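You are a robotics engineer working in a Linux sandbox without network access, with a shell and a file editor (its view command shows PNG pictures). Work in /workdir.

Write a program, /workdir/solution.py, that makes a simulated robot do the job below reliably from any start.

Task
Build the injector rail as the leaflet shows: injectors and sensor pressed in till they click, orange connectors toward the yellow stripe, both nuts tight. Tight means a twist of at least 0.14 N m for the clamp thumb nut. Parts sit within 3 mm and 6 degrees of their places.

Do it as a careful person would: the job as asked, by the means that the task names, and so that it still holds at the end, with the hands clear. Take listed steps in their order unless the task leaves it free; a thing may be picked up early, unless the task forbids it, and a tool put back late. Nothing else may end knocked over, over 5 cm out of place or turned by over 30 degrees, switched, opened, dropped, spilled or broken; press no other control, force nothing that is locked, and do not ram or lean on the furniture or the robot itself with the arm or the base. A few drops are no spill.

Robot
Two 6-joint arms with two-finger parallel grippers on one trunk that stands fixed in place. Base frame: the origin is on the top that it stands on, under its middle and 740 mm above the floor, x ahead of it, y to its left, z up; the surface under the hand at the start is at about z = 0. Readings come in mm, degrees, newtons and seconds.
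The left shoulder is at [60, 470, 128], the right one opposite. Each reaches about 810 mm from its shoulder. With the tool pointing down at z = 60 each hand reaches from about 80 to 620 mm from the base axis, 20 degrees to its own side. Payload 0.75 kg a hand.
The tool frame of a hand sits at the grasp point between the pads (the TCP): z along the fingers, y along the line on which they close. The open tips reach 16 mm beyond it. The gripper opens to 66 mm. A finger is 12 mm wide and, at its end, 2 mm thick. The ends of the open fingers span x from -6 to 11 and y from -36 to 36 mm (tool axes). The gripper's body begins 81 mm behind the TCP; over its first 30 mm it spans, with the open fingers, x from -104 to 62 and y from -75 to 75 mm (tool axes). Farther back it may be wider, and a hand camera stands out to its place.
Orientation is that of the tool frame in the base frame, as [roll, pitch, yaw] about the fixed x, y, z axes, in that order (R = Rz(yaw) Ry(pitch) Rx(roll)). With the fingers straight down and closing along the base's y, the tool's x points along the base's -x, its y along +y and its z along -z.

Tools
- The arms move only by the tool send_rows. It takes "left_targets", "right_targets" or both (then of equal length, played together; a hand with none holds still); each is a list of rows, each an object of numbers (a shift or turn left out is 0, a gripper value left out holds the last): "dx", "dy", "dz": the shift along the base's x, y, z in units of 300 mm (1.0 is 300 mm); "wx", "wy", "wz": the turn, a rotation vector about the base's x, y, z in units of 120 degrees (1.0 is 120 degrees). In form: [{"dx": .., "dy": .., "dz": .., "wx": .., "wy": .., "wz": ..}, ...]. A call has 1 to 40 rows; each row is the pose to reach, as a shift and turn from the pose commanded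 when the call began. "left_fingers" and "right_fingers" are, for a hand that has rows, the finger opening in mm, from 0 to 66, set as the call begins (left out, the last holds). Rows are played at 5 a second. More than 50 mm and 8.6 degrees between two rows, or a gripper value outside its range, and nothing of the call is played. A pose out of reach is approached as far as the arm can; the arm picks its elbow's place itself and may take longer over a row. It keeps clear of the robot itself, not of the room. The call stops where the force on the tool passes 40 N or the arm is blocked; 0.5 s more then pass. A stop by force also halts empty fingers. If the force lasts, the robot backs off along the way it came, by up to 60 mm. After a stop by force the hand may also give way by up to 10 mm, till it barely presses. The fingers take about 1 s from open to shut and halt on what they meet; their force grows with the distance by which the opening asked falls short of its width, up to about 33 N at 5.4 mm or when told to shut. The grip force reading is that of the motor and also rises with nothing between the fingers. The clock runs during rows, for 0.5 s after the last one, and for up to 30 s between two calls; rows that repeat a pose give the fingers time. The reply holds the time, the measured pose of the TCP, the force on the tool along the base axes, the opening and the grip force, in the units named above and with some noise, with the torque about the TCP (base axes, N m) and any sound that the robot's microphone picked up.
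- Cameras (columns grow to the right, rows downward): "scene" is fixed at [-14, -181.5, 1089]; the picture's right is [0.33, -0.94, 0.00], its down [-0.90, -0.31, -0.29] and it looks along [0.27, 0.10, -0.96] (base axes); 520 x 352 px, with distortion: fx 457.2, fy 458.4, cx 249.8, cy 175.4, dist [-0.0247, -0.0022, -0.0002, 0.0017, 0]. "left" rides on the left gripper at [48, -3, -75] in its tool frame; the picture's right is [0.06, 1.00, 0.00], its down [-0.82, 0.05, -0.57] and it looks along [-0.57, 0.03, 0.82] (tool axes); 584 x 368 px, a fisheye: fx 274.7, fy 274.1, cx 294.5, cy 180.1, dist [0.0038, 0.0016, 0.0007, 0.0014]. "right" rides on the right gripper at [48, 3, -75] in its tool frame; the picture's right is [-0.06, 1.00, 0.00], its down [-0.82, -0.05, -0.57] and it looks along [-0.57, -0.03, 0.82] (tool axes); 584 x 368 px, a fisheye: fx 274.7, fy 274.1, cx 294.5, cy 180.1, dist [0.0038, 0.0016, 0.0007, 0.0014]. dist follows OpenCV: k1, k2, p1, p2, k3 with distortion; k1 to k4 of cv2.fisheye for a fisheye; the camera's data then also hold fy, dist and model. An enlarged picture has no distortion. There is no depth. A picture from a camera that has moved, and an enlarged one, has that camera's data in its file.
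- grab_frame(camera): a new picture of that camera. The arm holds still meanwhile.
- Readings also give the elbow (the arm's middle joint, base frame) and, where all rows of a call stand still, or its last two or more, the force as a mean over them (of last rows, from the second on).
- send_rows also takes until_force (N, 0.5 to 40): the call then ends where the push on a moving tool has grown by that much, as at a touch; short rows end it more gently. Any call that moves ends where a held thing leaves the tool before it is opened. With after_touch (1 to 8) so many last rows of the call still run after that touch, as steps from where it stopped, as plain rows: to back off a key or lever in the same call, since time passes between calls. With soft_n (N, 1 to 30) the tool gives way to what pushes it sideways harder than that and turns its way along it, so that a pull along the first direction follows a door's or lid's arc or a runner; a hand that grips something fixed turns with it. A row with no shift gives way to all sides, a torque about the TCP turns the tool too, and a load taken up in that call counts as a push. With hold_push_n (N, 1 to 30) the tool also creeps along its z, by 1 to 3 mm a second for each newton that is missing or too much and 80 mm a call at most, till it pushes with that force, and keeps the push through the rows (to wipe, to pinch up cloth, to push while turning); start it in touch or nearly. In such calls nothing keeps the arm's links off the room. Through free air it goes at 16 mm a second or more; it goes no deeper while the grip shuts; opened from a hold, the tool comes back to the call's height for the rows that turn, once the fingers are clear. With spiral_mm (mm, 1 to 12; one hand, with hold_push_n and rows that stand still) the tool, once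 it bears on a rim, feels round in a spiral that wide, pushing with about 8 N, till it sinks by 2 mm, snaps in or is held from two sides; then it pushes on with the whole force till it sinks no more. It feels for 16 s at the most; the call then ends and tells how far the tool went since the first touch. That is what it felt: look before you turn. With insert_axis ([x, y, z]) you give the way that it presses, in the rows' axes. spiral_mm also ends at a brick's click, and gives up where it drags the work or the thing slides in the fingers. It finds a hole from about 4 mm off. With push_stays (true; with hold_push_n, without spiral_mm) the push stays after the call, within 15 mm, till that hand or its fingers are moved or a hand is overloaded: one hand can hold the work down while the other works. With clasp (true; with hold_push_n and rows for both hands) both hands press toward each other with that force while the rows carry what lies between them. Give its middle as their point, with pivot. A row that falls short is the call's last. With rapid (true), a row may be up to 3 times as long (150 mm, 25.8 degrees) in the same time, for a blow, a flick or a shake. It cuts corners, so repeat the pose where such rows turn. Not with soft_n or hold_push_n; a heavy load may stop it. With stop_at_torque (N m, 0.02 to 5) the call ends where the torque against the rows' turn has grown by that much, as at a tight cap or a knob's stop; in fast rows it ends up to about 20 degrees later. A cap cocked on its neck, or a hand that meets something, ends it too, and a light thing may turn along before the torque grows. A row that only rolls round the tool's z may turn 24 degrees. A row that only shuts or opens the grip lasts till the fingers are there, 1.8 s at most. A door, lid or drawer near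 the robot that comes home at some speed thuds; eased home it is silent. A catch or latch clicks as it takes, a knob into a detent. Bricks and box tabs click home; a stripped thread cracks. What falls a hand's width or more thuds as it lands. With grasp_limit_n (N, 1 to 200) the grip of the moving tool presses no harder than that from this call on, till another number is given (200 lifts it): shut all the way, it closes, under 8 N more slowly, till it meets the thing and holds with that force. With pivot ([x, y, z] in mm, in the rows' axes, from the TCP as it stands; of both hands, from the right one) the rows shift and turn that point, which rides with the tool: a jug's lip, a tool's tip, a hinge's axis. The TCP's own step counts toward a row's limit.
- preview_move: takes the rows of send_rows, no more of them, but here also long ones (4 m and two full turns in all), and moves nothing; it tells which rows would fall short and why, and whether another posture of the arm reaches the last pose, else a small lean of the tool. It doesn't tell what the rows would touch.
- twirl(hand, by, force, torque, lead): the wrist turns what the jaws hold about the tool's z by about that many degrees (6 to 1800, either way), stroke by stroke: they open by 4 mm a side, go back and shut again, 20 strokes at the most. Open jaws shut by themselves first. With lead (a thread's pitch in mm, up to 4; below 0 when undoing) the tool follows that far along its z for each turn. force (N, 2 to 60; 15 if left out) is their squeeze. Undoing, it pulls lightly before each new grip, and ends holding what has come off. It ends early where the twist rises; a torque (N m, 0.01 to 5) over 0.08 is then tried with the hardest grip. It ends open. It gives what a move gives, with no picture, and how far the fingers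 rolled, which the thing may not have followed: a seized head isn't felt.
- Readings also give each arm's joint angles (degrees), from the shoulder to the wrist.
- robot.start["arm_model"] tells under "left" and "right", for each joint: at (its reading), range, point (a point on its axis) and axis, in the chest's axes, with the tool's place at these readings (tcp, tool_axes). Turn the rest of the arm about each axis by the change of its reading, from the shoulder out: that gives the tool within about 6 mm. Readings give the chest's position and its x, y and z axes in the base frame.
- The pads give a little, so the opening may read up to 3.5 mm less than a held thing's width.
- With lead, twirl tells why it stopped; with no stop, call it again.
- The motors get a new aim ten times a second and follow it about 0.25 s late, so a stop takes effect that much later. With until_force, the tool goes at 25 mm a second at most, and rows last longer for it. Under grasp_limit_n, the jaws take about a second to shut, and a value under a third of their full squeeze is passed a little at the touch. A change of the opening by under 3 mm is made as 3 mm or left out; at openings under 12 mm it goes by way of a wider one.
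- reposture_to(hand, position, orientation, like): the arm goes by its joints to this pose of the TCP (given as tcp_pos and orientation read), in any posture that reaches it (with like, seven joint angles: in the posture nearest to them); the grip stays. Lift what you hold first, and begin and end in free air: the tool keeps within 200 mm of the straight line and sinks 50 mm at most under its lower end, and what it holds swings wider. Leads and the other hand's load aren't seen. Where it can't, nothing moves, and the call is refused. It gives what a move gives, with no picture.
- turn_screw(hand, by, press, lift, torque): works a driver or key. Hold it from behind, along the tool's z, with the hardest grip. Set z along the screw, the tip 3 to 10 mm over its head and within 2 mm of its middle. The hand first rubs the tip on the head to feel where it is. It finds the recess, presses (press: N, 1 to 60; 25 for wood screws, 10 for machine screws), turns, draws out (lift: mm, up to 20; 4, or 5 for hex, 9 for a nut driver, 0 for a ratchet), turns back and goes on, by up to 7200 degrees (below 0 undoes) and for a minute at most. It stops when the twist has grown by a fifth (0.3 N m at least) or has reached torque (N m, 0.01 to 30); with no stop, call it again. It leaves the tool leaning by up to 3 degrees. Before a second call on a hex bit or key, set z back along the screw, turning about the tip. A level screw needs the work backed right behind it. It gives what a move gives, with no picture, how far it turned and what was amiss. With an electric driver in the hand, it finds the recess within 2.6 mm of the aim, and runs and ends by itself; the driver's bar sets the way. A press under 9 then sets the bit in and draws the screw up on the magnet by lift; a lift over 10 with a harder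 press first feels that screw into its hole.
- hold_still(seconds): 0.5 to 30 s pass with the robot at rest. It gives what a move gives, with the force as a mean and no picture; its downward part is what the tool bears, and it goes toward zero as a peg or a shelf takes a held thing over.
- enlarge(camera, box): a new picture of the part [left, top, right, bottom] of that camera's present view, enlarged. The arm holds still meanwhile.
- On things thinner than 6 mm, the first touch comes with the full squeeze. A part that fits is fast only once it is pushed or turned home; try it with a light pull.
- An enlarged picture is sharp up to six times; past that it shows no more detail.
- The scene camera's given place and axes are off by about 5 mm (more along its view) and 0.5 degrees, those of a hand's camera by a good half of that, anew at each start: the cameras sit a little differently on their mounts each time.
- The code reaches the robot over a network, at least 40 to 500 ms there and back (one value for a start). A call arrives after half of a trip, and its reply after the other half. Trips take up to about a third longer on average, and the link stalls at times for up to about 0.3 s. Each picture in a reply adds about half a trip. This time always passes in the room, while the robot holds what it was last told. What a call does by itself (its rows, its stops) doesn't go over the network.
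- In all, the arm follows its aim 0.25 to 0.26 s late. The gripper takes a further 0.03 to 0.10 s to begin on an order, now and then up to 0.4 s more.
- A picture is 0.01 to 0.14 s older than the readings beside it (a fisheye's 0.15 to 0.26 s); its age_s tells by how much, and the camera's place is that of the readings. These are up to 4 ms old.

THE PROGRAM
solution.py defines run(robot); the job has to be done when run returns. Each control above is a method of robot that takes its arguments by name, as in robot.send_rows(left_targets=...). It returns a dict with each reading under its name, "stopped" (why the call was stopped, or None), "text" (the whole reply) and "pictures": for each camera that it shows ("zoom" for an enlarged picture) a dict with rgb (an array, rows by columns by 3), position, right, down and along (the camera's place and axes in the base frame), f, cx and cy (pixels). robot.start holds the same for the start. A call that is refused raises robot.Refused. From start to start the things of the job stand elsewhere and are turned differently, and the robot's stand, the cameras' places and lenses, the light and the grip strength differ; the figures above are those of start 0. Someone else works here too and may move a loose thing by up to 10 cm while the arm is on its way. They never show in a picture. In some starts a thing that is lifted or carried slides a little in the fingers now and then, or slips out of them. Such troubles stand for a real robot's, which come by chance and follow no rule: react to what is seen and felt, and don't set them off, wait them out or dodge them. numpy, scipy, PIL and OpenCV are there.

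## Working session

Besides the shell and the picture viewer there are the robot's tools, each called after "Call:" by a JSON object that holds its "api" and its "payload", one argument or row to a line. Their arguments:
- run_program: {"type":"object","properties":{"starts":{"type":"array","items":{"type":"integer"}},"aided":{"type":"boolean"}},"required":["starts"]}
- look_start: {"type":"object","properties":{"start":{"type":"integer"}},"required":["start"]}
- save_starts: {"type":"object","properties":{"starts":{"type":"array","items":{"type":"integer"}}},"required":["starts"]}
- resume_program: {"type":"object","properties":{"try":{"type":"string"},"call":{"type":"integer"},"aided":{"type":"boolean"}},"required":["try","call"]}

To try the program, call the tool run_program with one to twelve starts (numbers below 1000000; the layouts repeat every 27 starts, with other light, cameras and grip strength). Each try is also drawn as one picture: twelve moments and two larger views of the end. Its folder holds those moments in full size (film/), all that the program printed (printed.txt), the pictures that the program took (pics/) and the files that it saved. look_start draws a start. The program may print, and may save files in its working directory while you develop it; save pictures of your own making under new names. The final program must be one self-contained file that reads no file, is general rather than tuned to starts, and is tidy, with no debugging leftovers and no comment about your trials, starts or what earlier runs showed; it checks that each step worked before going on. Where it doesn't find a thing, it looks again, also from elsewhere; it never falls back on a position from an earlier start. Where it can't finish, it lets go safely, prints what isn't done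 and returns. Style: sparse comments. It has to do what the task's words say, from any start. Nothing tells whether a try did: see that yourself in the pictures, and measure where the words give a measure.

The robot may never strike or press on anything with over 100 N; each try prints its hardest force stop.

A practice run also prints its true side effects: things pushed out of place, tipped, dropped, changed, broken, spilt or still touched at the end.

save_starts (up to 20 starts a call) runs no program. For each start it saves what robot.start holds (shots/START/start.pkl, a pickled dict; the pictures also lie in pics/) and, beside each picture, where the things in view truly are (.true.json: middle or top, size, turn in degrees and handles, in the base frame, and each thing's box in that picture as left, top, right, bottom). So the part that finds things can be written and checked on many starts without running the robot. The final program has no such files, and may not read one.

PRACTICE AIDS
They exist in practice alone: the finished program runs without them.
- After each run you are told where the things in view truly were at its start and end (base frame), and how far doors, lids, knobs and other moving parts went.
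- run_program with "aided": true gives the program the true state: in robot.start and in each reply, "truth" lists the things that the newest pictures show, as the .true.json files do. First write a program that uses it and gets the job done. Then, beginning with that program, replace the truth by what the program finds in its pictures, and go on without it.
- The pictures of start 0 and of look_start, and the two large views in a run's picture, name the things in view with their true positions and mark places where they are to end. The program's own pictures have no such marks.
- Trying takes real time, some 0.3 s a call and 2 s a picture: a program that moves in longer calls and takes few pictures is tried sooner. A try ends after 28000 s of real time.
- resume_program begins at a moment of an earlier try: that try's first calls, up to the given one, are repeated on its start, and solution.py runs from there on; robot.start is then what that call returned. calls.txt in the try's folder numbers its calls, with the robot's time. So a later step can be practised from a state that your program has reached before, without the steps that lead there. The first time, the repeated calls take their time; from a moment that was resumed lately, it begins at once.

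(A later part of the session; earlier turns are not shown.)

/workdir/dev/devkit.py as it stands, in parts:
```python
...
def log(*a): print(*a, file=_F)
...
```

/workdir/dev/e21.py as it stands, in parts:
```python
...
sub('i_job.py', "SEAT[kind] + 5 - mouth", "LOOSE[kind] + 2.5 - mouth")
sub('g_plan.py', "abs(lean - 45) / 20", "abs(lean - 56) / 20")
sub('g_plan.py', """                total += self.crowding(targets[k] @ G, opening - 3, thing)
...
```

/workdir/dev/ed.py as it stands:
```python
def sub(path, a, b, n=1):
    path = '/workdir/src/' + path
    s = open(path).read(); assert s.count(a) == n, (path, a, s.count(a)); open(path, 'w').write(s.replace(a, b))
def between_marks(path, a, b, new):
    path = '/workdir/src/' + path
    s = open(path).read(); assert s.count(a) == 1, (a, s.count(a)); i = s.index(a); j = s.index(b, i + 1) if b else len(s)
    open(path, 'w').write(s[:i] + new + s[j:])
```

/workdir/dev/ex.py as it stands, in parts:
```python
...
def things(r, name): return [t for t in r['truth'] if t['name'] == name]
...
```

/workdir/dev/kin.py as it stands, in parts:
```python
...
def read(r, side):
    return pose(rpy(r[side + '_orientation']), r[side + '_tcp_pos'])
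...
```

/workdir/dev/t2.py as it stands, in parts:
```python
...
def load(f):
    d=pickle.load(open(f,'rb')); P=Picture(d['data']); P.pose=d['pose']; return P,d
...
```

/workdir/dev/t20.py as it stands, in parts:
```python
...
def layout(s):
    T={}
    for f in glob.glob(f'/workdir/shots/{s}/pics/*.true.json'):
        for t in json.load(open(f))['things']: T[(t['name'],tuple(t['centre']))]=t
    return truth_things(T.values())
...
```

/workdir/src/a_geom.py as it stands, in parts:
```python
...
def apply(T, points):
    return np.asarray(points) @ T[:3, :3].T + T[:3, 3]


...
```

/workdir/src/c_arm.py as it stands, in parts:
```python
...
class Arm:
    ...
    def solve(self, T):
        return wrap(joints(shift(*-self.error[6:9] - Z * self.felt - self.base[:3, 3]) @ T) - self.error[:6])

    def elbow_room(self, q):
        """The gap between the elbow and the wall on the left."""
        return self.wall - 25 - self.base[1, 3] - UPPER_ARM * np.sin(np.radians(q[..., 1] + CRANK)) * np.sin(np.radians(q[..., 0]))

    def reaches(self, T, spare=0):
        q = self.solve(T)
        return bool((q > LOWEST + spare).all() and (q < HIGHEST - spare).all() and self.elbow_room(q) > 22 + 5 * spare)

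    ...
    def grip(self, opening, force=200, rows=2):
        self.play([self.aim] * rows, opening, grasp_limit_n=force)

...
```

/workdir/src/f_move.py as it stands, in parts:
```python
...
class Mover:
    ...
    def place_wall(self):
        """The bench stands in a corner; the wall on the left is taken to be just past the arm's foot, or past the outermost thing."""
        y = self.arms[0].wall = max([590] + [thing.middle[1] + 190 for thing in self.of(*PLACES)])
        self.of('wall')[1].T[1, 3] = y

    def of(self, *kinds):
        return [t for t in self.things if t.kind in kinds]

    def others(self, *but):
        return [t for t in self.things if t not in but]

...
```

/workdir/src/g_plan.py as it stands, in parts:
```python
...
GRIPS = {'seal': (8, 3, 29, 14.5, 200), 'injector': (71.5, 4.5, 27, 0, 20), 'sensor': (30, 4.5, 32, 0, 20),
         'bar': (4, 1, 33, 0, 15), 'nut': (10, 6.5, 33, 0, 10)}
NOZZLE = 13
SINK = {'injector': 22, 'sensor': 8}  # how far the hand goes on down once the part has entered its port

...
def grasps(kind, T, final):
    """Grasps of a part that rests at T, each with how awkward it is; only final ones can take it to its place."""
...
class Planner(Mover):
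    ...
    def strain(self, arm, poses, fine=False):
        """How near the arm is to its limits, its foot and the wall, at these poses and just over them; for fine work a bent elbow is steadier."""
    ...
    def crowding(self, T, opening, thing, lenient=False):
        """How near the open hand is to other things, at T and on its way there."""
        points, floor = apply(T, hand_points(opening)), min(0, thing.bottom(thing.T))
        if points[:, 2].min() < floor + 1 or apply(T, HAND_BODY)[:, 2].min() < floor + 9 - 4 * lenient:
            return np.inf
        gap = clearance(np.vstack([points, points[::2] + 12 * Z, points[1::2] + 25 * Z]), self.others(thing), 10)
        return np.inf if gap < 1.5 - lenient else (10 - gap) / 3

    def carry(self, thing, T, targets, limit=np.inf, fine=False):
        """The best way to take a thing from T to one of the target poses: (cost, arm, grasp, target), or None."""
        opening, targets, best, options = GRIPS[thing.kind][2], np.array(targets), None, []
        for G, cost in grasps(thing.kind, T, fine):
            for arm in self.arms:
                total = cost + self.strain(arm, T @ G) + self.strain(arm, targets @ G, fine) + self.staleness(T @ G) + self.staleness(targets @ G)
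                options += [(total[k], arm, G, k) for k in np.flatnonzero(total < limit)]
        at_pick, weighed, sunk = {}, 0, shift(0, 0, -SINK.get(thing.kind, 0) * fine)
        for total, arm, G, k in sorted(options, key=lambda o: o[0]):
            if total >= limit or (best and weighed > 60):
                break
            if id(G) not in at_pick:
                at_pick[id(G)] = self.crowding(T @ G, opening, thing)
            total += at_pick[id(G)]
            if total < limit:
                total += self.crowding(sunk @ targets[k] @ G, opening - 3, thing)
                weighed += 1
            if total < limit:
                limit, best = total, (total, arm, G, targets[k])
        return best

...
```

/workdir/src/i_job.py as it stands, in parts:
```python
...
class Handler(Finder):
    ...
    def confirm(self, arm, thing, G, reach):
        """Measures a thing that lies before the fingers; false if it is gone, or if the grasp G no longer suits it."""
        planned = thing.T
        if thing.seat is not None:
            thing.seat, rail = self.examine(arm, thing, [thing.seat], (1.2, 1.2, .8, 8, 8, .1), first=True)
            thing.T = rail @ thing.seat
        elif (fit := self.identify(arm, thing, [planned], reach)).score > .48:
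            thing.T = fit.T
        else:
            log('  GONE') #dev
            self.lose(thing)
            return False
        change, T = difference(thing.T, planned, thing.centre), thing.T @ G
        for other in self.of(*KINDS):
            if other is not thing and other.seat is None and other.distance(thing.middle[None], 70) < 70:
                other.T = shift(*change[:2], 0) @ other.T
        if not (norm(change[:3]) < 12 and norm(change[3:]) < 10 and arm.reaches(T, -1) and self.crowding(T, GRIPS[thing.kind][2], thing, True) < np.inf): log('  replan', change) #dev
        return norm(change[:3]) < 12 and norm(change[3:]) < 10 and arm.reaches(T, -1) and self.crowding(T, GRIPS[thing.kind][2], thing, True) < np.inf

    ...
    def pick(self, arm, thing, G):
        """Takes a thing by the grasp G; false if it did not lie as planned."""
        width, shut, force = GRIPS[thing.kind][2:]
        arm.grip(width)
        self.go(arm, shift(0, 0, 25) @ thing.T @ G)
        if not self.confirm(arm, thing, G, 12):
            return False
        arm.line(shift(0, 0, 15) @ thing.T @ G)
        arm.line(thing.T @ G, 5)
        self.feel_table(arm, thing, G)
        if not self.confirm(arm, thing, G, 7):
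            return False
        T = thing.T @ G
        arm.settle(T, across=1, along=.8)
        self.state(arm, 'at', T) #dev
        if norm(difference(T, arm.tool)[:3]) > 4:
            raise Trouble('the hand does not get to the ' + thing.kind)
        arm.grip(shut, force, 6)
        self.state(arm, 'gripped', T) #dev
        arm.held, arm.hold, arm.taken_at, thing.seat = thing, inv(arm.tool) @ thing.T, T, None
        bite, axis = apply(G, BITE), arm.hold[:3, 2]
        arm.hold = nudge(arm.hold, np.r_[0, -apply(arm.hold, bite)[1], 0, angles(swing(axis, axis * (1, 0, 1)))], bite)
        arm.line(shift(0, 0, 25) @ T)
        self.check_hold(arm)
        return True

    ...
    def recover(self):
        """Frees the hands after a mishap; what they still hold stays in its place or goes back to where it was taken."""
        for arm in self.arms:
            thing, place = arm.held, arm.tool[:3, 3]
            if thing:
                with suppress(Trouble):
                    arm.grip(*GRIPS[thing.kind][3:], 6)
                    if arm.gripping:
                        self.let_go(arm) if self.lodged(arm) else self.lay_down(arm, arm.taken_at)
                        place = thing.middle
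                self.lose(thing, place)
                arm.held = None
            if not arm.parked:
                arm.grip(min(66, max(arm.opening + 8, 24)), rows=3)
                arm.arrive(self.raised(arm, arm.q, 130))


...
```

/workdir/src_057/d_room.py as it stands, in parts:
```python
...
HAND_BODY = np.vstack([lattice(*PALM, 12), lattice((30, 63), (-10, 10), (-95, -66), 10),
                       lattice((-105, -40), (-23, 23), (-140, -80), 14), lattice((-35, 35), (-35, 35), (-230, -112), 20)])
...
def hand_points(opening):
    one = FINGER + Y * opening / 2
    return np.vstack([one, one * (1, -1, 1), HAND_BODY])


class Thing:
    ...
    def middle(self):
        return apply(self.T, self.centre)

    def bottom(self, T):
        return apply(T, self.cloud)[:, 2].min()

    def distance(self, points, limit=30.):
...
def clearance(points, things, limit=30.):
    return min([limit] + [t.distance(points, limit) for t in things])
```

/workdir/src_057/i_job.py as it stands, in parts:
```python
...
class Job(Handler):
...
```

```bash
cd /workdir; sed -n 330,600p src/i_job.py
```

```text
        arm, G = self.overhand(thing, [self.rail.T @ seat], 9.5, 13)
        T = self.sight_rail(arm, seat[:3, 3], learn=True).T @ seat @ G @ shift(-PAD, 0, 0)
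        above = arm.tool_at(arm.dipped(arm.solve(T), -8))
        arm.settle(above)
        arm.dip(arm.tool[2, 3] - T[2, 3])
        self.state(arm, 'patted', T) #dev
        arm.line(shift(0, 0, 25) @ T)
        arm.grip(26, rows=3)
        return arm

    def stand(self, kind):
        """Puts an injector or the sensor loosely into its port."""
        mouth = ENTRY[kind]
        arm, thing, seat = self.fetch(kind)
        for across, along in PECKS:
            side = (seat @ inv(arm.hold))[:3, 1]
            rail = self.align(arm, shift(*(across * np.cross(side, Z) + along * side - Z)) @ seat, 4, .5)
            left = self.lower(arm, rail, mouth - 6)
            self.state(arm, 'dipped', rail @ seat @ inv(arm.hold), arm.hold[:3, 3]) #dev
            if left < 2:
                break
            arm.line(shift(0, 0, 8) @ arm.tool)
        else:
            raise Trouble('the %s does not enter its port' % kind)
        T = rail @ shift(0, 0, LOOSE[kind] + 2.5 - mouth) @ seat @ inv(arm.hold)
        arm.line(T, 3, learn=0)
        self.state(arm, 'down', rail @ seat @ inv(arm.hold), arm.hold[:3, 3]) #dev
        if norm(difference(T, arm.tool, arm.hold[:3, 3])[:2]) > 4.5:
            raise Trouble('the %s went beside its port' % kind)
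        self.let_go(arm, -25 * arm.tool[:3, 2])
        self.put(thing, shift(0, 0, LOOSE[kind] - mouth) @ seat)
        log('STOOD', tr(arm, thing.kind, thing.middle)) #dev
        return thing

    def press_in(self, kind):
        """Stands an injector or the sensor in its port, turns the connector to the stripe, and presses till it clicks."""
        thing, keyed = self.standing(kind) or self.stand(kind), kind == 'injector'
        height, width = (65, 22) if keyed else (40, 24)
        spread = (1.2, 1.2, 2, 2, 2, 8 if keyed else .1)
        x = thing.seat[0, 3]
        seat = shift(x, 0, SEAT[kind]) @ spin(Z * 180)
        arm, G = self.overhand(thing, [thing.T] + [self.rail.T @ seat] * keyed, height, width)
        guesses = [shift(0, 0, up) @ thing.seat @ spin(Z * a) for up in (0, 8) for a in (0, -30, 30)[:1 + 2 * keyed]]
        stood, rail = self.examine(arm, thing, guesses, spread, 4, first=not thing.clicked)
        log('   stands', stood[:3, 3], stood[:3, 2], heading(stood[:3, 0])) #dev
        top = apply(stood, Z * height)
        T = rail @ shift(*top - Z * height) @ spin(Z * heading(stood[:3, 0])) @ G
        arm.heard = ''
        arm.line(T, 5)
        arm.settle(T, across=.5)
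        arm.grip(0, 200, 5)
        self.state(arm, 'gripped', T) #dev
        if not arm.gripping:
            raise Trouble('missed the ' + kind)
        upright_there = rail @ shift(x, 0, stood[2, 3]) @ spin(Z * heading(stood[:3, 0])) @ G
        if norm(top[:2] - (x, 0)) > 1.5 or stood[2, 3] > seat[2, 3] + 5:
            arm.settle(upright_there, across=.6, tries=4)
            arm.push(5)
            self.state(arm, 'righted', upright_there) #dev
        if keyed:
            arm.roll(arm.q[5] + arm.solve(rail @ seat @ G)[5] - arm.solve(T)[5], 12)
            self.put(thing, shift(0, 0, 2) @ seat)
            for _ in range(4):
                stood, _ = self.examine(arm, thing, [thing.seat @ spin(Z * a) for a in (0, -20, 20)], spread)
                askew = wrap(heading(stood[:3, 0]) - 180)
                log('   askew %.1f' % askew, tr(arm, thing.kind, thing.middle)) #dev
                if abs(askew) < 1.5:
                    break
                arm.roll(arm.q[5] + askew)
        T = arm.tool
        with suppress(Stopped):
            for force in (32, 38, 44, 50):
                if not thing.clicked and 'snap' not in arm.heard:
                    arm.stroke(force)
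                    self.state(arm, 'push %d' % force, T) #dev
        thing.clicked |= 'snap' in arm.heard
        arm.push(0)
        arm.grip(width, rows=3)
        arm.line(shift(0, 0, 28) @ T)
        stood, _ = self.examine(arm, thing, [seat, shift(0, 0, 8) @ seat], spread, 4)
        log('PRESSED', arm.heard, stood[:3, 3], stood[:3, 2], heading(stood[:3, 0]), tr(arm, thing.kind, thing.middle), tr(arm, 'rail', thing.middle)) #dev
        if not thing.clicked:
            raise Trouble('the %s did not click' % kind)
        if keyed and abs(wrap(heading(stood[:3, 0]) - 180)) > 4:
            raise Trouble('the connector does not face the stripe')
        self.mount(thing, seat)

    def set_bar(self):
        arm, thing, seat = self.fetch('bar', 180)
        for across, along in PECKS:
            # The bar hides the rail below it, so the rail is sighted from either side.
            self.bring(arm, shift(0, 32, 14) @ seat)
            fit = self.sight_rail(arm, seat[:3, 3], size=400)
            arm.line(self.rail.T @ shift(0, -32, 14) @ seat @ inv(arm.hold))
            rail = self.sight_rail(arm, seat[:3, 3], guess=fit.T, spread=fit.spread, size=400).T
            T = self.poise(arm, rail, shift(along, across, 0) @ seat, 3)
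            arm.line(shift(0, 0, 6) @ T)
            self.check_hold(arm)
            T = self.poise(arm, rail, shift(along, across, 0) @ seat, 3)
            arm.settle(T, arm.hold[:3, 3], .4, 1, .3)
            self.state(arm, 'poised', T, arm.hold[:3, 3]) #dev
            if self.lower(arm, rail, STUD_TOP - 6) < 2:
                break
            arm.line(shift(0, 0, 14) @ arm.tool)
        else:
            raise Trouble('the bar does not go over the studs')
        arm.line(shift(0, 0, SHOULDER + 2 - (inv(rail) @ arm.tool @ arm.hold)[2, 3]) @ arm.tool, 3, learn=0)
        self.state(arm, 'down', rail @ seat @ inv(arm.hold), arm.hold[:3, 3]) #dev
        self.let_go(arm, 40 * Z)
        self.put(thing, shift(0, 0, SHOULDER - STUD_TOP) @ seat)
        return arm, thing, rail

    def put_bar(self):
        thing = self.standing('bar')
        if thing:
            arm, _ = self.overhand(thing, [thing.T], 25, 33)
            rail = self.sight_rail(arm, thing.seat[:3, 3], size=400).T
        else:
            arm, thing, rail = self.set_bar()
        seat, T = thing.seat, rail @ thing.seat
        picture = arm.look(apply(T, thing.centre), 400)
        fit = Fit(thing.shape, T, picture, [(fingers(arm.opening), arm.tool)], 4, spread_along(rail, (1, 1, 5, .5, 3, .5)), thing.centre)
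        self.show(arm, 'set bar', thing.shape, picture, fit, T) #dev
        log('BAR', tr(arm, 'bar', thing.middle)) #dev
        thing.T, thing.seat = fit.T, None
        if fit.score < .5:
            self.lose(thing)
        if fit.score < .5 or abs(difference(fit.T, T, thing.centre)[2]) > 3.5:
            raise Trouble('the bar does not lie on the shoulders of the studs')
        self.mount(thing, seat)

    def start_nut(self):
        """Sets a nut on its stud and turns it, till a light pull shows that the thread has caught."""
        arm, thing, seat = self.fetch('nut')
        arm.grip(0, 200, 3)
        q = arm.solve(self.rail.T @ seat @ inv(arm.hold))
        low, high = self.sweep(arm, q, arm.opening, thing)
        seat = seat @ spin(Z * (q[5] - np.clip(high - 200, low, q[5])))
        for across, along in PECKS:
            rail = self.align(arm, shift(across, along, 0) @ seat, 3, .4)
            tip = arm.hold[:3, 3]
            arm.dip((inv(rail) @ arm.tool @ arm.hold)[2, 3] - STUD_TOP + 4, tip)
            self.state(arm, 'dipped', rail @ seat @ inv(arm.hold), tip) #dev
            arm.push(6, tip)
            self.state(arm, 'pushed', rail @ seat @ inv(arm.hold), tip) #dev
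            log('      ', tr(arm, 'nut', (rail @ seat)[:3, 3])) #dev
            arm.roll(min(high, arm.q[5] + 200), 8, stop_at_torque=.15)
            self.state(arm, 'turned', rail @ seat @ inv(arm.hold), tip) #dev
            log('      ', tr(arm, 'nut', (rail @ seat)[:3, 3])) #dev
            before = arm.tool[2, 3]
            arm.dip(-4.5, tip)
            log('   rise %.1f' % (arm.tool[2, 3] - before), arm.force, tr(arm, 'nut', (rail @ seat)[:3, 3]), tr(arm, 'rail', thing.middle)) #dev
            if arm.tool[2, 3] < before + 2.2:
                self.let_go(arm)
                self.put(thing, shift(seat[0, 3], 0, LOOSE['nut']))
                return thing
            arm.line(shift(0, 0, 10) @ arm.tool)
        raise Trouble('the nut does not catch on the stud')

    def screw_on(self):
        """Runs a nut down in strokes of the wrist, each centred on it anew, and tightens it."""
        thing = self.standing('nut') or self.start_nut()
        arm, G = self.overhand(thing, [thing.T], 3.5, 31)
        found, rail = self.examine(arm, thing, [thing.seat], (2, 2, .5, .3, .3, .1), 4, first=True)
        log('  nut at', found[:3, 3]) #dev
        low, high = self.sweep(arm, arm.solve(thing.T @ G), 31, thing)
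        place = apply(rail, thing.seat[:3, 3])

        def seen():
            return self.measure(arm, thing, [pose(None, place)], shift(*place - apply(rail, thing.seat[:3, 3])) @ rail, (2, 2, .01, .3, .3, .1), 5)[:3, 3]

        def centre(point):
            arm.settle(pose(downward(heading(arm.tool[:3, 0]) + 180), point + G[:3, 3]), across=.35, along=1, tilt=.7)

        # Seen from two sides, the nut shows how far the camera is off the wrist's axis.
        arm.roll(min(high, low + 180))
        centre(place)
        before, axes = seen(), arm.tool[:2, :2]
        arm.roll(low)
        friction = np.median([arm.roll(arm.q[5] + 3) and arm.torque[2] for _ in range(5)])
        bias = np.linalg.solve(axes - arm.tool[:2, :2] + .05 * np.eye(2), (before - seen())[:2]).clip(-2.5, 2.5)
        log('  sweep', low, high, 'friction', friction, 'bias', bias) #dev
        turns, twists = 0, []
        while turns < 10 and len(twists) < 5 and not (twists and max(twists) > .25 - .02 * len(twists)):
            place[:2] = seen()[:2] - arm.tool[:2, :2] @ bias
            centre(place)
            self.state(arm, 'centred %.1f' % turns, pose(None, place + G[:3, 3])) #dev
            start = arm.q[5]
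            arm.grip(0, 200, 5)
            if not arm.roll(high, 8, stop_at_torque=.1):
                twists += self.tighten(arm, high, friction)
            self.state(arm, 'turned', pose(None, place + G[:3, 3])) #dev
            turns += (arm.q[5] - start) / 360
            sunk = min((arm.q[5] - start) / 360, thing.seat[2, 3] - SEAT['nut'])
            self.put(thing, shift(0, 0, -sunk) @ thing.seat)
            place[2] -= sunk
            arm.grip(31, rows=3)
            arm.roll(low)
        arm.line(shift(0, 0, 25) @ arm.tool)
        log('NUT', turns, twists, tr(arm, 'nut', thing.middle), tr(arm, 'rail', thing.middle)) #dev
        if max(twists + [0]) < .17:
            raise Trouble('the nut does not come tight')
        self.mount(thing, shift(thing.seat[0, 3], 0, SEAT['nut']))

    def tighten(self, arm, limit, friction):
        """Turns on in small steps till the twist is enough or the fingers slip; gives the twist reached, if it had begun to rise."""
        readings, most = [0], 0
        for _ in range(22):
            if arm.q[5] > limit - 3:
                break
            arm.roll(arm.q[5] + 3)
            readings.append(arm.torque[2] - friction)
            twist = np.mean(readings[-2:])
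            most = max(most, twist)
            if twist > .25 or twist < most - .08:
                break
        log('  twist', np.array(readings)) #dev
        return [most] * bool(most > .1)

    def undone(self):
        return [kind for kind in PLACES for _ in self.vacant(kind)]

    def advance(self):
        """Looks the rail over and does the first step of the leaflet that is still open."""
        if not self.surveyed:
            return self.get_bearings()
        arm = self.find_rail()
        self.review(arm)
        kind = self.undone()[0]
        log('=====', kind, len(self.vacant(kind))) #dev
        if kind == 'injector':
            if kind in self.last_seen:
                return self.search(kind, self.last_seen.pop(kind))
            self.check_seals(arm)
            while self.vacant('seal'):
                log('  SEAL IN DOUBT') #dev
                self.put_seal()
        {'seal': self.put_seal, 'bar': self.put_bar, 'nut': self.screw_on}.get(kind, partial(self.press_in, kind))()

    def work(self):
        """Goes on till all is fitted, looking again after each mishap; gives up when they keep coming."""
        mishaps = 0
        while self.undone():
            try:
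                if self.shaken:
                    self.recover()
                self.advance()
                self.shaken = 0
                save(self) #dev
            except (Trouble, np.linalg.LinAlgError, self.robot.Refused) as trouble:
                log('TROUBLE', repr(trouble)) #dev
                if max(a.reply['time_s'] for a in self.arms) > TIME_CAP: raise RuntimeError('time cap') #dev
                self.shaken, mishaps = self.shaken + 1, mishaps + 1
                if self.shaken > 10 or mishaps > 50:
                    raise

    def withdraw(self):
        for move in [self.recover] + [partial(self.park, arm) for arm in sorted(self.arms, key=lambda arm: arm.parked)]:
            with suppress(Trouble, self.robot.Refused):
                move()
```

```bash
cd /workdir/dev; cat > t37.py <<'EOF'
import sys; sys.argv=['', '[]', '0']
exec(open('t20.py').read())
s=23
J=Job(types.SimpleNamespace(start=pickle.load(open(f'/workdir/shots/{s}/start.pkl','rb'))))
J.things+=layout(s); J.rail=J.of('rail')[0]; J.place_wall()
print([(t.kind,t.middle) for t in J.things if norm(t.middle[:2]-(235,410))<250])
thing=min(J.of('injector'),key=lambda t:norm(t.middle[:2]-(235,410))); print(thing.T, thing.bottom(thing.T))
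for t in J.of('seal'): J.things.remove(t)
for t in J.of('injector'):
    if t is not thing: J.things.remove(t)
n=0
for G,c in grasps('injector',thing.T,False):
    arm=J.arms[0]
    st=J.strain(arm,thing.T@G)
    if st<np.inf:
        T=thing.T@G; P=apply(T,hand_points(27)); PP=np.vstack([P,P[::2]+12*Z,P[1::2]+25*Z])
        worst=min(J.others(thing),key=lambda t:t.distance(PP,10))
        n+=1
        if n%4==0: print('%.1f %.1f low %.1f body %.1f'%(c,st,P[:,2].min(),apply(T,HAND_BODY)[:,2].min()),worst.kind,'%.1f'%worst.distance(PP,10),T[:3,2],T[:3,3])
print(n)
EOF
python3 t37.py | head -60; ls /workdir/shots/23/pics
```

```text
[('foot', array([ 60., 470.,  85.])), ('seal', array([411. , 437. ,   5.5])), ('seal', array([124. , 240. ,   5.5])), ('seal', array([146. , 336. ,   5.5])), ('seal', array([424. , 345. ,   5.5])), ('injector', array([235.07, 410.  ,  11.01])), ('injector', array([ 29.04, 332.06,  11.01])), ('long block', array([286., 339.,  16.]))]
[[  0.17  -0.98   0.05 239.84]
 [ -0.01   0.05   1.   370.69]
 [ -0.98  -0.17   0.    12.22]
 [  0.     0.     0.     1.  ]] 1.2349307975823898
0.7 2.5 low 6.3 body 64.6 long block -5.6 [-0.02 -0.34 -0.94] [243.63 442.93  24.15]
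2.7 0.0 low 6.3 body 61.2 long block -7.7 [ 0.02  0.34 -0.94] [243.22 435.07  21.89]
7.0 1.7 low 2.5 body 53.5 long block -5.4 [ 0.26  0.33 -0.91] [237.65 376.78  21.56]
1.4 0.0 low 1.8 body 33.1 long block -3.8 [-0.24 -0.6  -0.76] [246.69 446.42  22.93]
1.9 0.0 low 2.5 body 60.2 long block -6.7 [-0.26 -0.33 -0.91] [246.71 442.76  23.74]
4.0 0.0 low 2.5 body 53.5 long block -11.5 [-0.22  0.35 -0.91] [245.72 434.94  21.56]
9.2 0.0 low -1.3 body 1.1 long block -4.2 [ 0.42  0.62 -0.66] [236.66 373.94  18.01]
5.7 0.0 low -1.3 body 18.3 long block -15.7 [-0.43 -0.59 -0.68] [246.3  387.86  21.82]
6.2 0.0 low -0.7 body 35.9 long block -15.8 [-0.49 -0.32 -0.81] [246.53 384.19  22.55]
8.2 0.0 low -0.7 body 33.9 long block -15.9 [-0.45  0.37 -0.81] [244.99 376.4   20.6 ]
3.2 3.5 low 5.6 body 17.6 long block -2.7 [-0.03 -0.61 -0.79] [244.09 451.76  19.25]
4.7 0.2 low 7.7 body 89.7 long block -6.3 [ 0. -0. -1.] [243.76 445.39  23.72]
6.7 0.0 low 5.6 body 33.2 long block -9.9 [ 0.03  0.64 -0.77] [243.33 437.24  23.15]
7.8 1.7 low -5.2 body -5.2 long block -15.1 [-0.22 -0.7  -0.68] [242.57 394.05  17.82]
7.5 0.0 low 2.0 body 30.5 long block -12.8 [-0.25 -0.49 -0.84] [243.12 392.16  20.24]
8.9 0.0 low 3.9 body 75.1 long block -10.9 [-0.26  0.01 -0.97] [243.67 386.81  23.32]
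10.9 0.0 low 1.8 body 29.9 long block -14.3 [-0.16  0.65 -0.74] [243.09 378.67  22.77]
5.7 0.0 low -1.3 body 5.4 long block -2.6 [-0.43 -0.59 -0.68] [247.6  451.58  18.3 ]
6.2 0.0 low -0.7 body 33.9 long block -4.9 [-0.49 -0.32 -0.81] [248.79 448.87  20.6 ]
8.2 0.0 low -0.7 body 35.9 long block -14.9 [-0.45  0.37 -0.81] [249.5  440.95  22.55]
83
000_left.json
000_left.png
000_left.true.json
000_right.json
000_right.png
000_right.true.json
000_scene.json
000_scene.png
000_scene.true.json
```

```bash
cd /workdir; python3 - <<'EOF'
import json,glob
T={}
for f in glob.glob('shots/23/pics/*.true.json'):
    for t in json.load(open(f))['things']: T[(t['name'],tuple(t['centre']))]=t
for t in T.values():
    if t['name'] in('gas injector','injector block','sensor block'): print({k:v for k,v in t.items() if k!='box'})
EOF
grep -n "plan injector\|FOUND injector\|FOUND long\|TROUBLE" runs/057_start23/out.txt | cut -c1-220 | head -30
```

```text
{'name': 'gas injector', 'centre': [235.0, 410.0, 10.0], 'size': [22.0, 36.0, 78.0], 'yaw': 177.0, 'tilt': 90, 'foot_top_z': [-4.0, 23.0]}
{'name': 'gas injector', 'centre': [29.0, 332.0, 10.0], 'size': [22.0, 36.0, 78.0], 'yaw': -121.0, 'tilt': 90, 'foot_top_z': [-4.0, 23.0]}
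{'name': 'gas injector', 'centre': [536.0, 327.0, 10.0], 'size': [22.0, 36.0, 78.0], 'yaw': 75.0, 'tilt': 90, 'foot_top_z': [-4.0, 23.0]}
{'name': 'gas injector', 'centre': [5.0, 169.0, 10.0], 'size': [22.0, 36.0, 78.0], 'yaw': 98.0, 'tilt': 90, 'foot_top_z': [-4.0, 23.0]}
{'name': 'sensor block', 'centre': [360.0, -260.0, 10.0], 'size': [60.0, 60.0, 20.0], 'yaw': -90.0, 'tilt': 0, 'foot_top_z': [0.0, 20.0]}
{'name': 'injector block', 'centre': [286.0, 339.0, 16.0], 'size': [200.0, 70.0, 32.0], 'yaw': -94.0, 'tilt': 0, 'foot_top_z': [0.0, 32.0]}
36:FOUND long block [287.8  338.3   15.85] [-0.    0.01  1.  ]
39:FOUND injector [236.56 408.96  10.11] [ 0.05  1.   -0.02]
48:FOUND injector [  6.08 171.06  10.  ] [0.99 0.13 0.  ]
58:FOUND injector [533.27 327.05  10.46] [ 0.96 -0.27 -0.04]
63:FOUND injector [ 30.08 334.17   9.8 ] [-0.85  0.52 -0.  ]
186:TROUBLE Trouble('the seal does not sit in its port')
189:TROUBLE Trouble('there is no way to carry the seal')
197:TROUBLE Trouble('the seal does not sit in its port')
200:TROUBLE Trouble('there is no way to carry the seal')
208:TROUBLE Trouble('the seal does not sit in its port')
211:TROUBLE Trouble('there is no way to carry the seal')
219:TROUBLE Trouble('the seal does not sit in its port')
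222:TROUBLE Trouble('there is no way to carry the seal')
230:TROUBLE Trouble('the seal does not sit in its port')
233:TROUBLE Trouble('there is no way to carry the seal')
241:TROUBLE Trouble('the seal does not sit in its port')
```

Call:
{"api": "look_start", "payload": {
  "start": 23
}}

```text
time_s: 0.0
left_tcp_pos: [251.5, 334.7, 350.0]
left_orientation: [179.8, -0.3, -179.9]
left_force: [0.0, 0.5, 0.2]
left_ft_torque: [-0.02, 0.02, -0.02]
left_opening: 66.0
left_finger_force: 0.0
left_joint angles: [35.2, -18.7, 0.0, 85.5, 0.1, 113.6, 35.3]
left_elbow: [28.1, 493.3, 430.8]
right_tcp_pos: [396.1, -470.3, 204.5]
right_orientation: [-179.9, -0.5, -179.7]
right_force: [0.0, 1.0, 0.9]
right_ft_torque: [0.01, 0.04, 0.01]
right_opening: 66.0
right_finger_force: 0.0
right_joint angles: [0.0, -3.9, 0.0, 99.0, -0.1, 85.4, -0.3]
right_elbow: [99.1, -470.0, 431.0]
chest position: [0.0, 0.1, 128.0]
chest axes: [[1.0, 0.0, 0.0], [0.0, 1.0, 0.0], [0.0, 0.0, 1.0]]
pictures: runs/065_start23/pics/000_scene.png, runs/065_start23/pics/000_right.png, runs/065_start23/pics/000_left.png
```

View /workdir/runs/065_start23/pics/000_left.png

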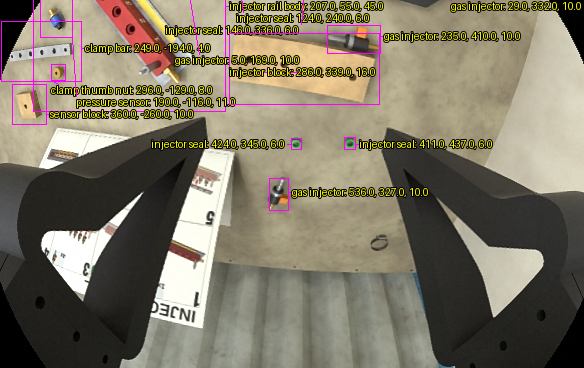

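```bash
cd /workdir; python3 - <<'EOF'
import cv2,glob,numpy as np
a=cv2.imread('shots/23/pics/000_left.png')[0:120,210:410]
b=cv2.imread('shots/23/pics/000_scene.png')
a=cv2.resize(a,None,fx=5,fy=5,interpolation=cv2.INTER_CUBIC)
b=cv2.resize(b,(1000,677),interpolation=cv2.INTER_CUBIC)
cv2.imwrite('view/a.png',np.vstack([a,b]))
EOF
sed -n 30,42p runs/057_start23/out.txt | cut -c1-200; ls runs/057_start23/dbg | head -40 | tr '\n' ' '
```

```text
     plain 0.17 tumbled 0.26 [-0.91  0.4  -0.  ]
     flat 0.26 propped 0.25 [ 0.06  0.01  0.06 -0.02 -0.04  0.46]
  #20 nut 0.26 19 [  8.94   0.49   2.67 -92.7  -33.32  71.32] brass 0.3
  #22 nut 0.95 76 [ 1.24  0.9   0.    0.    0.01 -0.  ] brass 0.9 lit 1.0
FOUND nut [  69.03 -273.67    8.  ] [ 0. -0.  1.]
  #27 long block 0.88 226 [-1.14  0.2  -0.15 -0.54 -0.03  1.25] wood 0.9
FOUND long block [287.8  338.3   15.85] [-0.    0.01  1.  ]
     flat 0.29 propped 0.79 [-1.05  1.41 -0.3  -0.98  0.7  -6.24]
  #28 injector 0.79 85 [ -4.48  -3.46   0.09  -1.04   0.79 -12.57] orange 1.0 brass 1.0 black 0.6
FOUND injector [236.56 408.96  10.11] [ 0.05  1.   -0.02]
     flat 0.38 propped 0.39 [-0.19 -0.17 -0.24 -0.29 -0.69  1.06]
     flat 0.38 propped 0.46 [-1.85 -0.33  2.18 -1.68 10.32  4.2 ]
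  #29 injector 0.38 103 [-1.83  0.71  0.32 -0.53  0.27  3.49] orange 0.3 brass 0.2 black 0.5
001_start.jpg 001_start.pkl 002_start.jpg 002_start.pkl 003_whole_rail.jpg 003_whole_rail.pkl 004_whole_rail.jpg 004_whole_rail.pkl 005_whole_rail.jpg 005_whole_rail.pkl 006_whole_rail.jpg 006_whole_rail.pkl 007_whole_rail.jpg 007_whole_rail.pkl 008_whole_rail.jpg 008_whole_rail.pkl 009_whole_rail.jpg 009_whole_rail.pkl 010_whole_rail.jpg 010_whole_rail.pkl 011_whole_rail.jpg 011_whole_rail.pkl 012_whole_rail.jpg 012_whole_rail.pkl 013_whole_rail.jpg 013_whole_rail.pkl 014_whole_rail.jpg 014_whole_rail.pkl 015_wide.jpg 015_wide.pkl 016_square_block.jpg 016_square_block.pkl 017_bar.jpg 017_bar.pkl 018_sensor.jpg 018_sensor.pkl 019_nut.jpg 019_nut.pkl 020_nut.jpg 020_nut.pkl 
```

View /workdir/view/a.png

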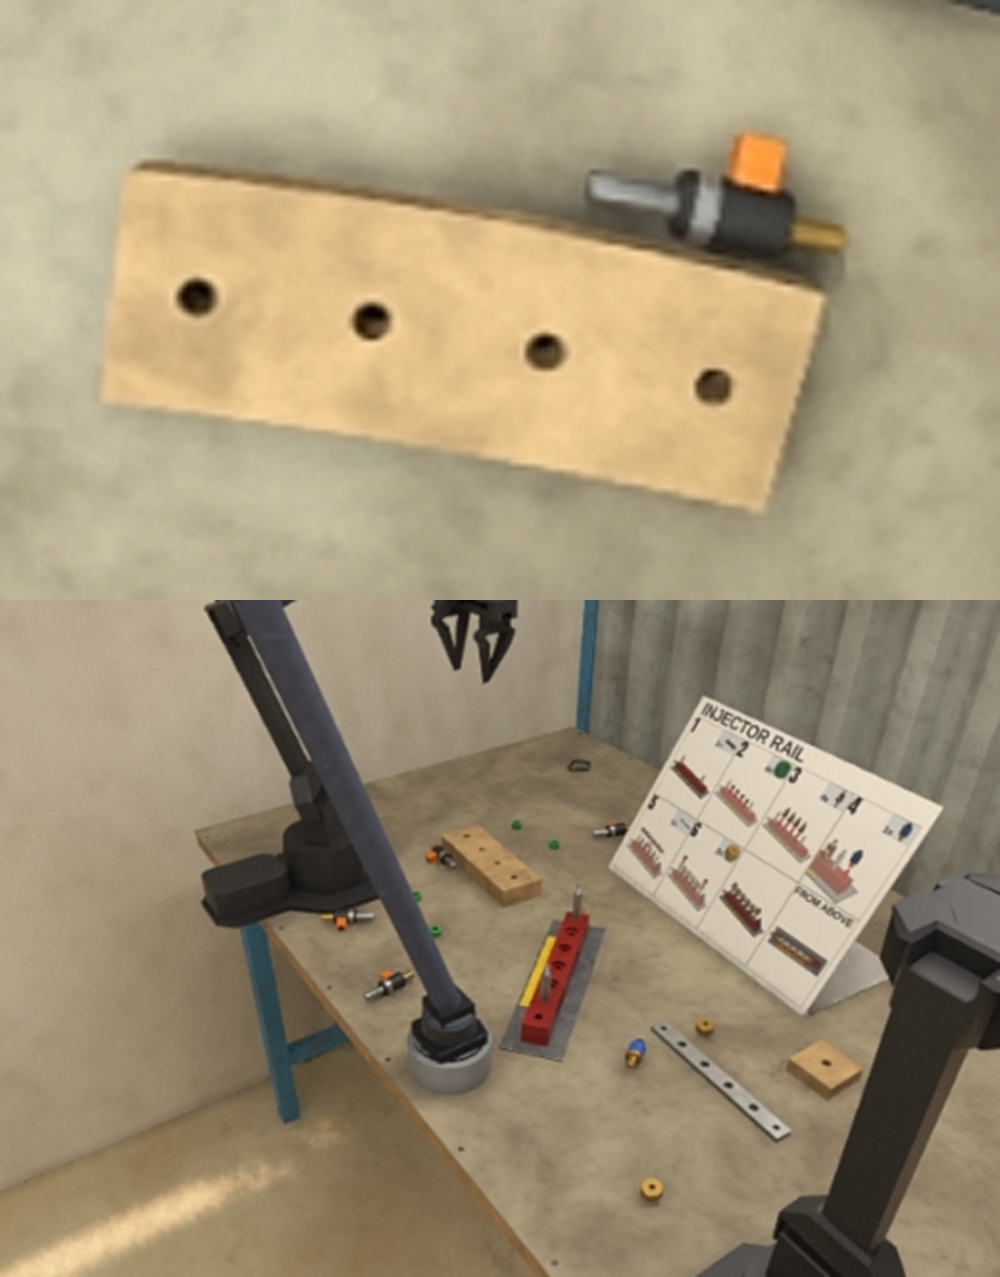

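```bash
cd /workdir/dev; cat > e22.py <<'EOF'
from ed import *
sub('g_plan.py', """NOZZLE = 13
""", """NARROW = {'seal': 24, 'injector': 16, 'sensor': 27, 'bar': 28, 'nut': 28}  # the opening where there is little room
NOZZLE = 13
""")
sub('g_plan.py', """    def carry(self, thing, T, targets""", """    def gape(self, T, thing):
        \"\"\"The cost of coming at a thing with the tool at T, and the opening to come with.\"\"\"
        wide, narrow = GRIPS[thing.kind][2], NARROW[thing.kind]
        cost = self.crowding(T, wide, thing)
        return (cost, wide) if cost < np.inf else (self.crowding(T, narrow, thing) + 6, narrow)

    def carry(self, thing, T, targets""")
sub('g_plan.py', "at_pick[id(G)] = self.crowding(T @ G, opening, thing)", "at_pick[id(G)] = self.gape(T @ G, thing)[0]")
sub('i_job.py', """        width, shut, force = GRIPS[thing.kind][2:]
        arm.grip(width)
""", """        arm.grip(self.gape(thing.T @ G, thing)[1])
""")
sub('i_job.py', "arm.grip(shut, force, 6)", "arm.grip(*GRIPS[thing.kind][3:], 6)")
sub('i_job.py', "self.crowding(T, GRIPS[thing.kind][2], thing, True) < np.inf", "self.crowding(T, arm.opening, thing, True) < np.inf", 2)
EOF
python3 e22.py; time python3 t20.py "[23]" 0
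```

```text
23 0 sl2 sl2 sl2 sl5 Il0 Il5 Il7l0(78s) I!FAIL[[235.0, 410.0, 11.0]](66s) Sr0 Br2 Nr0l0 Nr0
real	1m49.507s
user	2m37.044s
sys	0m1.082s
```

```bash
cd /workdir/dev; cat >> t37.py <<'EOF'
print('---')
out=[]
for G,c in grasps('injector',thing.T,False):
    st=J.strain(arm,thing.T@G)
    T=thing.T@G; P=apply(T,hand_points(16)); PP=np.vstack([P,P[::2]+12*Z,P[1::2]+25*Z])
    worst=min(J.others(thing),key=lambda t:t.distance(PP,10))
    out.append((worst.distance(PP,10),'%.1f %.1f low %.1f body %.1f %s'%(c,st,P[:,2].min(),apply(T,HAND_BODY)[:,2].min(),worst.kind),T[:3,2],T[:3,3]))
for o in sorted(out,key=lambda o:-o[0])[:14]: print('%.1f'%o[0],*o[1:])
EOF
python3 t37.py | sed -n '/---/,$p'
```

```text
---
3.0 1.4 inf low 3.2 body 33.1 long block [ 0.17 -0.63 -0.76] [240.95 446.72  22.93]
2.8 4.5 inf low 3.4 body 30.5 long block [ 0.2  -0.51 -0.84] [241.89 450.8   20.24]
2.8 5.2 inf low 2.1 body 33.9 long block [ 0.49  0.32 -0.81] [238.38 435.32  20.6 ]
2.8 1.9 inf low 3.9 body 60.2 long block [ 0.22 -0.35 -0.91] [240.54 443.09  23.74]
2.8 1.4 inf low 3.4 body 45.6 long block [ 0.2  -0.51 -0.84] [240.74 445.14  23.43]
2.8 5.0 inf low 3.9 body 53.5 long block [ 0.22 -0.35 -0.91] [241.45 449.25  21.56]
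2.5 9.2 inf low 1.4 body 16.1 long block [ 0.42  0.62 -0.66] [237.87 437.52  21.68]
2.5 7.2 inf low 3.3 body 48.3 long block [ 0.5  -0.03 -0.87] [234.61 380.68  22.17]
2.5 10.2 inf low 3.3 body 48.3 long block [ 0.5  -0.03 -0.87] [234.95 387.27  22.17]
2.3 4.5 inf low 3.2 body 11.5 wall [ 0.17 -0.63 -0.76] [242.27 451.86  19.01]
2.1 6.0 inf low 5.3 body 75.1 long block [ 0.26 -0.01 -0.97] [240.79 445.55  23.32]
2.1 3.0 inf low 5.3 body 75.1 long block [ 0.26 -0.01 -0.97] [240.44 438.95  23.32]
1.8 8.2 inf low 2.1 body 33.9 long block [ 0.49  0.32 -0.81] [235.32 376.9   20.6 ]
1.8 11.2 inf low 2.1 body 35.9 long block [ 0.49  0.32 -0.81] [234.52 383.16  22.55]
```

```bash
cd /workdir/dev; cat >> t37.py <<'EOF'
print('+++', arm.wall)
out=[]
for G,c in grasps('injector',thing.T,False):
    T=thing.T@G; P=apply(T,hand_points(16)); PP=np.vstack([P,P[::2]+12*Z,P[1::2]+25*Z])
    gap=clearance(PP,J.others(thing),10)
    q=arm.solve(T); hand=apply(T,J.hull)-arm.base[:3,3]*(1,1,0)
    foot=np.hypot((np.hypot(hand[..., 0], hand[..., 1]) - 104).clip(0), (hand[..., 2] - 72).clip(0)).min(-1) - 8
    out.append((gap,'%.1f %.1f'%(c,J.strain(arm,T)),q.round(),'foot %.0f elbow %.0f'%(foot,arm.elbow_room(q)),T[:3,2],T[:3,3].round()))
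for o in sorted(out,key=lambda o:-o[0])[:34]: print('%.1f'%o[0],*o[1:])
EOF
python3 t37.py | sed -n '/+++/,$p'; git -C /workdir log 2>/dev/null | head -3; diff <(sed -n 1,200p ../src_057/g_plan.py) ../src/g_plan.py
```

```text
+++ 627.0
3.0 1.4 inf [ 35.  -7. 156. -47.  57. 168.] foot -8 elbow 118 [ 0.17 -0.63 -0.76] [241. 447.  23.]
2.8 4.5 inf [ 30. -12. 158. -45.  50. -19.] foot -8 elbow 135 [ 0.2  -0.51 -0.84] [242. 451.  20.]
2.8 5.2 inf [-50. -19. 165.  55.  45.  -7.] foot -8 elbow 100 [ 0.49  0.32 -0.81] [238. 435.  21.]
2.8 1.9 inf [ 18. -22. 160. -38.  42. 142.] foot -8 elbow 150 [ 0.22 -0.35 -0.91] [241. 443.  24.]
2.8 1.4 inf [ 29. -14. 158. -45.  51. 159.] foot -8 elbow 139 [ 0.2  -0.51 -0.84] [241. 445.  23.]
2.8 5.0 inf [ 20. -21. 160. -38.  42. -35.] foot -8 elbow 150 [ 0.22 -0.35 -0.91] [241. 449.  22.]
2.5 9.2 inf [-59.   0. 156.  50.  62. 163.] foot -8 elbow 184 [ 0.42  0.62 -0.66] [238. 438.  22.]
2.5 7.2 inf [-48. -27. 166.  50.  28.   2.] foot -8 elbow 70 [ 0.5  -0.03 -0.87] [235. 381.  22.]
2.5 10.2 inf [ -46.  -28.  167.   49.   27. -174.] foot -8 elbow 67 [ 0.5  -0.03 -0.87] [235. 387.  22.]
2.3 4.5 inf [ 36.  -5. 155. -47.  57. -10.] foot -8 elbow 112 [ 0.17 -0.63 -0.76] [242. 452.  19.]
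2.1 6.0 inf [-10. -28. 161.   3.  32. -99.] foot -5 elbow 117 [ 0.26 -0.01 -0.97] [241. 446.  23.]
2.1 3.0 inf [-12. -28. 161.   5.  32.  77.] foot -5 elbow 113 [ 0.26 -0.01 -0.97] [240. 439.  23.]
1.8 8.2 inf [-63.  -9. 156.  49.  50. -14.] foot -2 elbow 141 [ 0.49  0.32 -0.81] [235. 377.  21.]
1.8 11.2 inf [-63. -11. 157.  49.  50. 167.] foot -7 elbow 133 [ 0.49  0.32 -0.81] [235. 383.  23.]
1.5 12.2 2.4 [-67.   6. 146.  43.  67. 163.] foot 18 elbow 218 [ 0.42  0.62 -0.66] [235. 379.  22.]
1.4 8.9 inf [ -32.  -23.  158.   14.   33. -130.] foot -5 elbow 98 [ 0.26 -0.01 -0.97] [238. 387.  23.]
1.3 6.0 inf [-35. -23. 157.  14.  33.  47.] foot -5 elbow 98 [ 0.26 -0.01 -0.97] [237. 381.  23.]
0.8 2.7 inf [  44.   -6.  162.  -58.   57. -165.] foot -8 elbow 113 [ 0.36 -0.64 -0.68] [238. 447.  22.]
0.8 7.0 inf [ -36.  -18.  157.   36.   46. -152.] foot -8 elbow 110 [ 0.26  0.33 -0.91] [240. 441.  24.]
0.7 8.2 inf [-49. -21. 166.  55.  45. 175.] foot -8 elbow 93 [ 0.49  0.32 -0.81] [238. 442.  23.]
0.4 5.7 inf [ 41. -13. 165. -60.  50.  11.] foot -8 elbow 139 [ 0.41 -0.52 -0.75] [240. 451.  19.]
0.3 5.0 inf [ -6. -24. 162. -38.  32. 120.] foot -8 elbow 124 [ 0.22 -0.35 -0.91] [237. 385.  24.]
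0.3 4.0 inf [-38. -17. 157.  36.  46.  26.] foot -8 elbow 114 [ 0.26  0.33 -0.91] [241. 435.  22.]
0.0 8.0 inf [ -4. -24. 162. -39.  33. -56.] foot -8 elbow 128 [ 0.22 -0.35 -0.91] [238. 391.  22.]
-0.0 3.2 3.5 [ 29.  -1. 148. -37.  61. -32.] foot 4 elbow 106 [-0.03 -0.61 -0.79] [244. 452.  19.]
-0.2 9.9 3.7 [ -51.  -11.  150.   32.   51. -163.] foot 6 elbow 135 [ 0.26  0.33 -0.91] [237. 383.  24.]
-0.6 9.2 0.0 [-67.   8. 145.  43.  66. -17.] foot 24 elbow 225 [ 0.42  0.62 -0.66] [237. 374.  18.]
-0.6 7.0 1.7 [-52.  -9. 150.  32.  50.  16.] foot 9 elbow 141 [ 0.26  0.33 -0.91] [238. 377.  22.]
-0.8 4.5 0.0 [ 24.   5. 141. -30.  68. -49.] foot 26 elbow 96 [-0.24 -0.6  -0.76] [246. 452.  19.]
-0.8 5.7 0.0 [ 20.  13. 134. -25.  76. -62.] foot 46 elbow 88 [-0.43 -0.59 -0.68] [248. 452.  18.]
-0.9 4.5 inf [  8. -19. 162. -53.  42. 147.] foot -8 elbow 137 [ 0.2  -0.51 -0.84] [238. 387.  23.]
-1.1 3.2 2.5 [ 23.  -7. 150. -33.  56. -41.] foot 7 elbow 122 [-0.03 -0.5  -0.87] [244. 451.  21.]
-1.3 0.2 3.1 [ 28.  -2. 149. -37.  61. 147.] foot 5 elbow 110 [-0.03 -0.61 -0.79] [244. 447.  23.]
-1.5 7.5 inf [ 10. -17. 162. -54.  42. -30.] foot -8 elbow 138 [ 0.2  -0.51 -0.84] [239. 392.  20.]
5a6
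> NARROW = {'seal': 24, 'injector': 16, 'sensor': 27, 'bar': 28, 'nut': 28}  # the opening where there is little room
6a8
> SINK = {'injector': 22, 'sensor': 8}  # how far the hand goes on down once the part has entered its port
50c52
<     return [(grasp_pose(kind, up + side + roll, lean * sign, at), abs(roll) / 12 + abs(lean - 45) / 20 + 3 * (sign < 0 and kind == 'injector') + 3 * (at != height))
---
>     return [(grasp_pose(kind, up + side + roll, lean * sign, at), abs(roll) / 12 + abs(lean - 56) / 20 + 3 * (sign < 0 and kind == 'injector') + 3 * (at != height))
76c78
<     def crowding(self, T, opening, thing):
---
>     def crowding(self, T, opening, thing, lenient=False):
78,79c80,81
<         points = apply(T, hand_points(opening))
<         if points[:, 2].min() < 1 + min(0, thing.bottom(thing.T)) or apply(T, HAND_BODY)[:, 2].min() < 9:
---
>         points, floor = apply(T, hand_points(opening)), min(0, thing.bottom(thing.T))
>         if points[:, 2].min() < floor + 1 or apply(T, HAND_BODY)[:, 2].min() < floor + 9 - 4 * lenient:
82c84,90
<         return np.inf if gap < 1.5 else (10 - gap) / 3
---
>         return np.inf if gap < 1.5 - lenient else (10 - gap) / 3
> 
>     def gape(self, T, thing):
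>         """The cost of coming at a thing with the tool at T, and the opening to come with."""
>         wide, narrow = GRIPS[thing.kind][2], NARROW[thing.kind]
>         cost = self.crowding(T, wide, thing)
>         return (cost, wide) if cost < np.inf else (self.crowding(T, narrow, thing) + 6, narrow)
91c99
<         at_pick, weighed = {}, 0
---
>         at_pick, weighed, sunk = {}, 0, shift(0, 0, -SINK.get(thing.kind, 0) * fine)
96c104
<                 at_pick[id(G)] = self.crowding(T @ G, opening, thing)
---
>                 at_pick[id(G)] = self.gape(T @ G, thing)[0]
99c107
<                 total += self.crowding(targets[k] @ G, opening - 3, thing)
---
>                 total += self.crowding(sunk @ targets[k] @ G, opening - 3, thing)
```

```bash
cd /workdir/dev; cat > e23.py <<'EOF'
from ed import *
sub('g_plan.py', """NARROW = {'seal': 24, 'injector': 16, 'sensor': 27, 'bar': 28, 'nut': 28}  # the opening where there is little room
""", """WIDTH = {'seal': 18, 'injector': 9, 'sensor': 21, 'bar': 22, 'nut': 22}  # between the fingers
""")
between_marks('g_plan.py', "    def gape(", "    def carry(", '''    def gape(self, T, thing):
        """The cost of coming at a thing, and the opening to come with; in a tight spot the backs of the fingers may brush what is beside it."""
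        wide, width = GRIPS[thing.kind][2], WIDTH[thing.kind]
        cost = self.crowding(T, wide, thing)
        return (cost, wide) if cost < np.inf else (3 * self.crowding(T, width, thing) + 2, width + 6)

''')
sub('i_job.py', """        if not (norm(change[:3]) < 12 and norm(change[3:]) < 10 and arm.reaches(T, -1) and self.crowding(T, arm.opening, thing, True) < np.inf): log('  replan', change) #dev
        return norm(change[:3]) < 12 and norm(change[3:]) < 10 and arm.reaches(T, -1) and self.crowding(T, arm.opening, thing, True) < np.inf
""", """        opening = arm.opening if arm.opening > WIDTH[thing.kind] + 8 else WIDTH[thing.kind]
        if not (norm(change[:3]) < 12 and norm(change[3:]) < 10 and arm.reaches(T, -1) and self.crowding(T, opening, thing, True) < np.inf): log('  replan', change) #dev
        return norm(change[:3]) < 12 and norm(change[3:]) < 10 and arm.reaches(T, -1) and self.crowding(T, opening, thing, True) < np.inf
""")
EOF
cat ed.py; python3 e23.py; sed -n 84,94p ../src/g_plan.py; time python3 t20.py "[23]" 0
```

```text
def sub(path, a, b, n=1):
    path = '/workdir/src/' + path
    s = open(path).read(); assert s.count(a) == n, (path, a, s.count(a)); open(path, 'w').write(s.replace(a, b))
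def between_marks(path, a, b, new):
    path = '/workdir/src/' + path
    s = open(path).read(); assert s.count(a) == 1, (a, s.count(a)); i = s.index(a); j = s.index(b, i + 1) if b else len(s)
    open(path, 'w').write(s[:i] + new + s[j:])
        return np.inf if gap < 1.5 - lenient else (10 - gap) / 3

    def gape(self, T, thing):
        """The cost of coming at a thing, and the opening to come with; in a tight spot the backs of the fingers may brush what is beside it."""
        wide, width = GRIPS[thing.kind][2], WIDTH[thing.kind]
        cost = self.crowding(T, wide, thing)
        return (cost, wide) if cost < np.inf else (3 * self.crowding(T, width, thing) + 2, width + 6)

    def carry(self, thing, T, targets, limit=np.inf, fine=False):
        """The best way to take a thing from T to one of the target poses: (cost, arm, grasp, target), or None."""
        opening, targets, best, options = GRIPS[thing.kind][2], np.array(targets), None, []
23 0 sl2 sl2 sl2 sl5 Il0 Il5 Il13l0(23s) Il7l0(18s) Sr0 Br2 Nr0l0 Nr0
real	0m45.918s
user	0m57.753s
sys	0m1.259s
```

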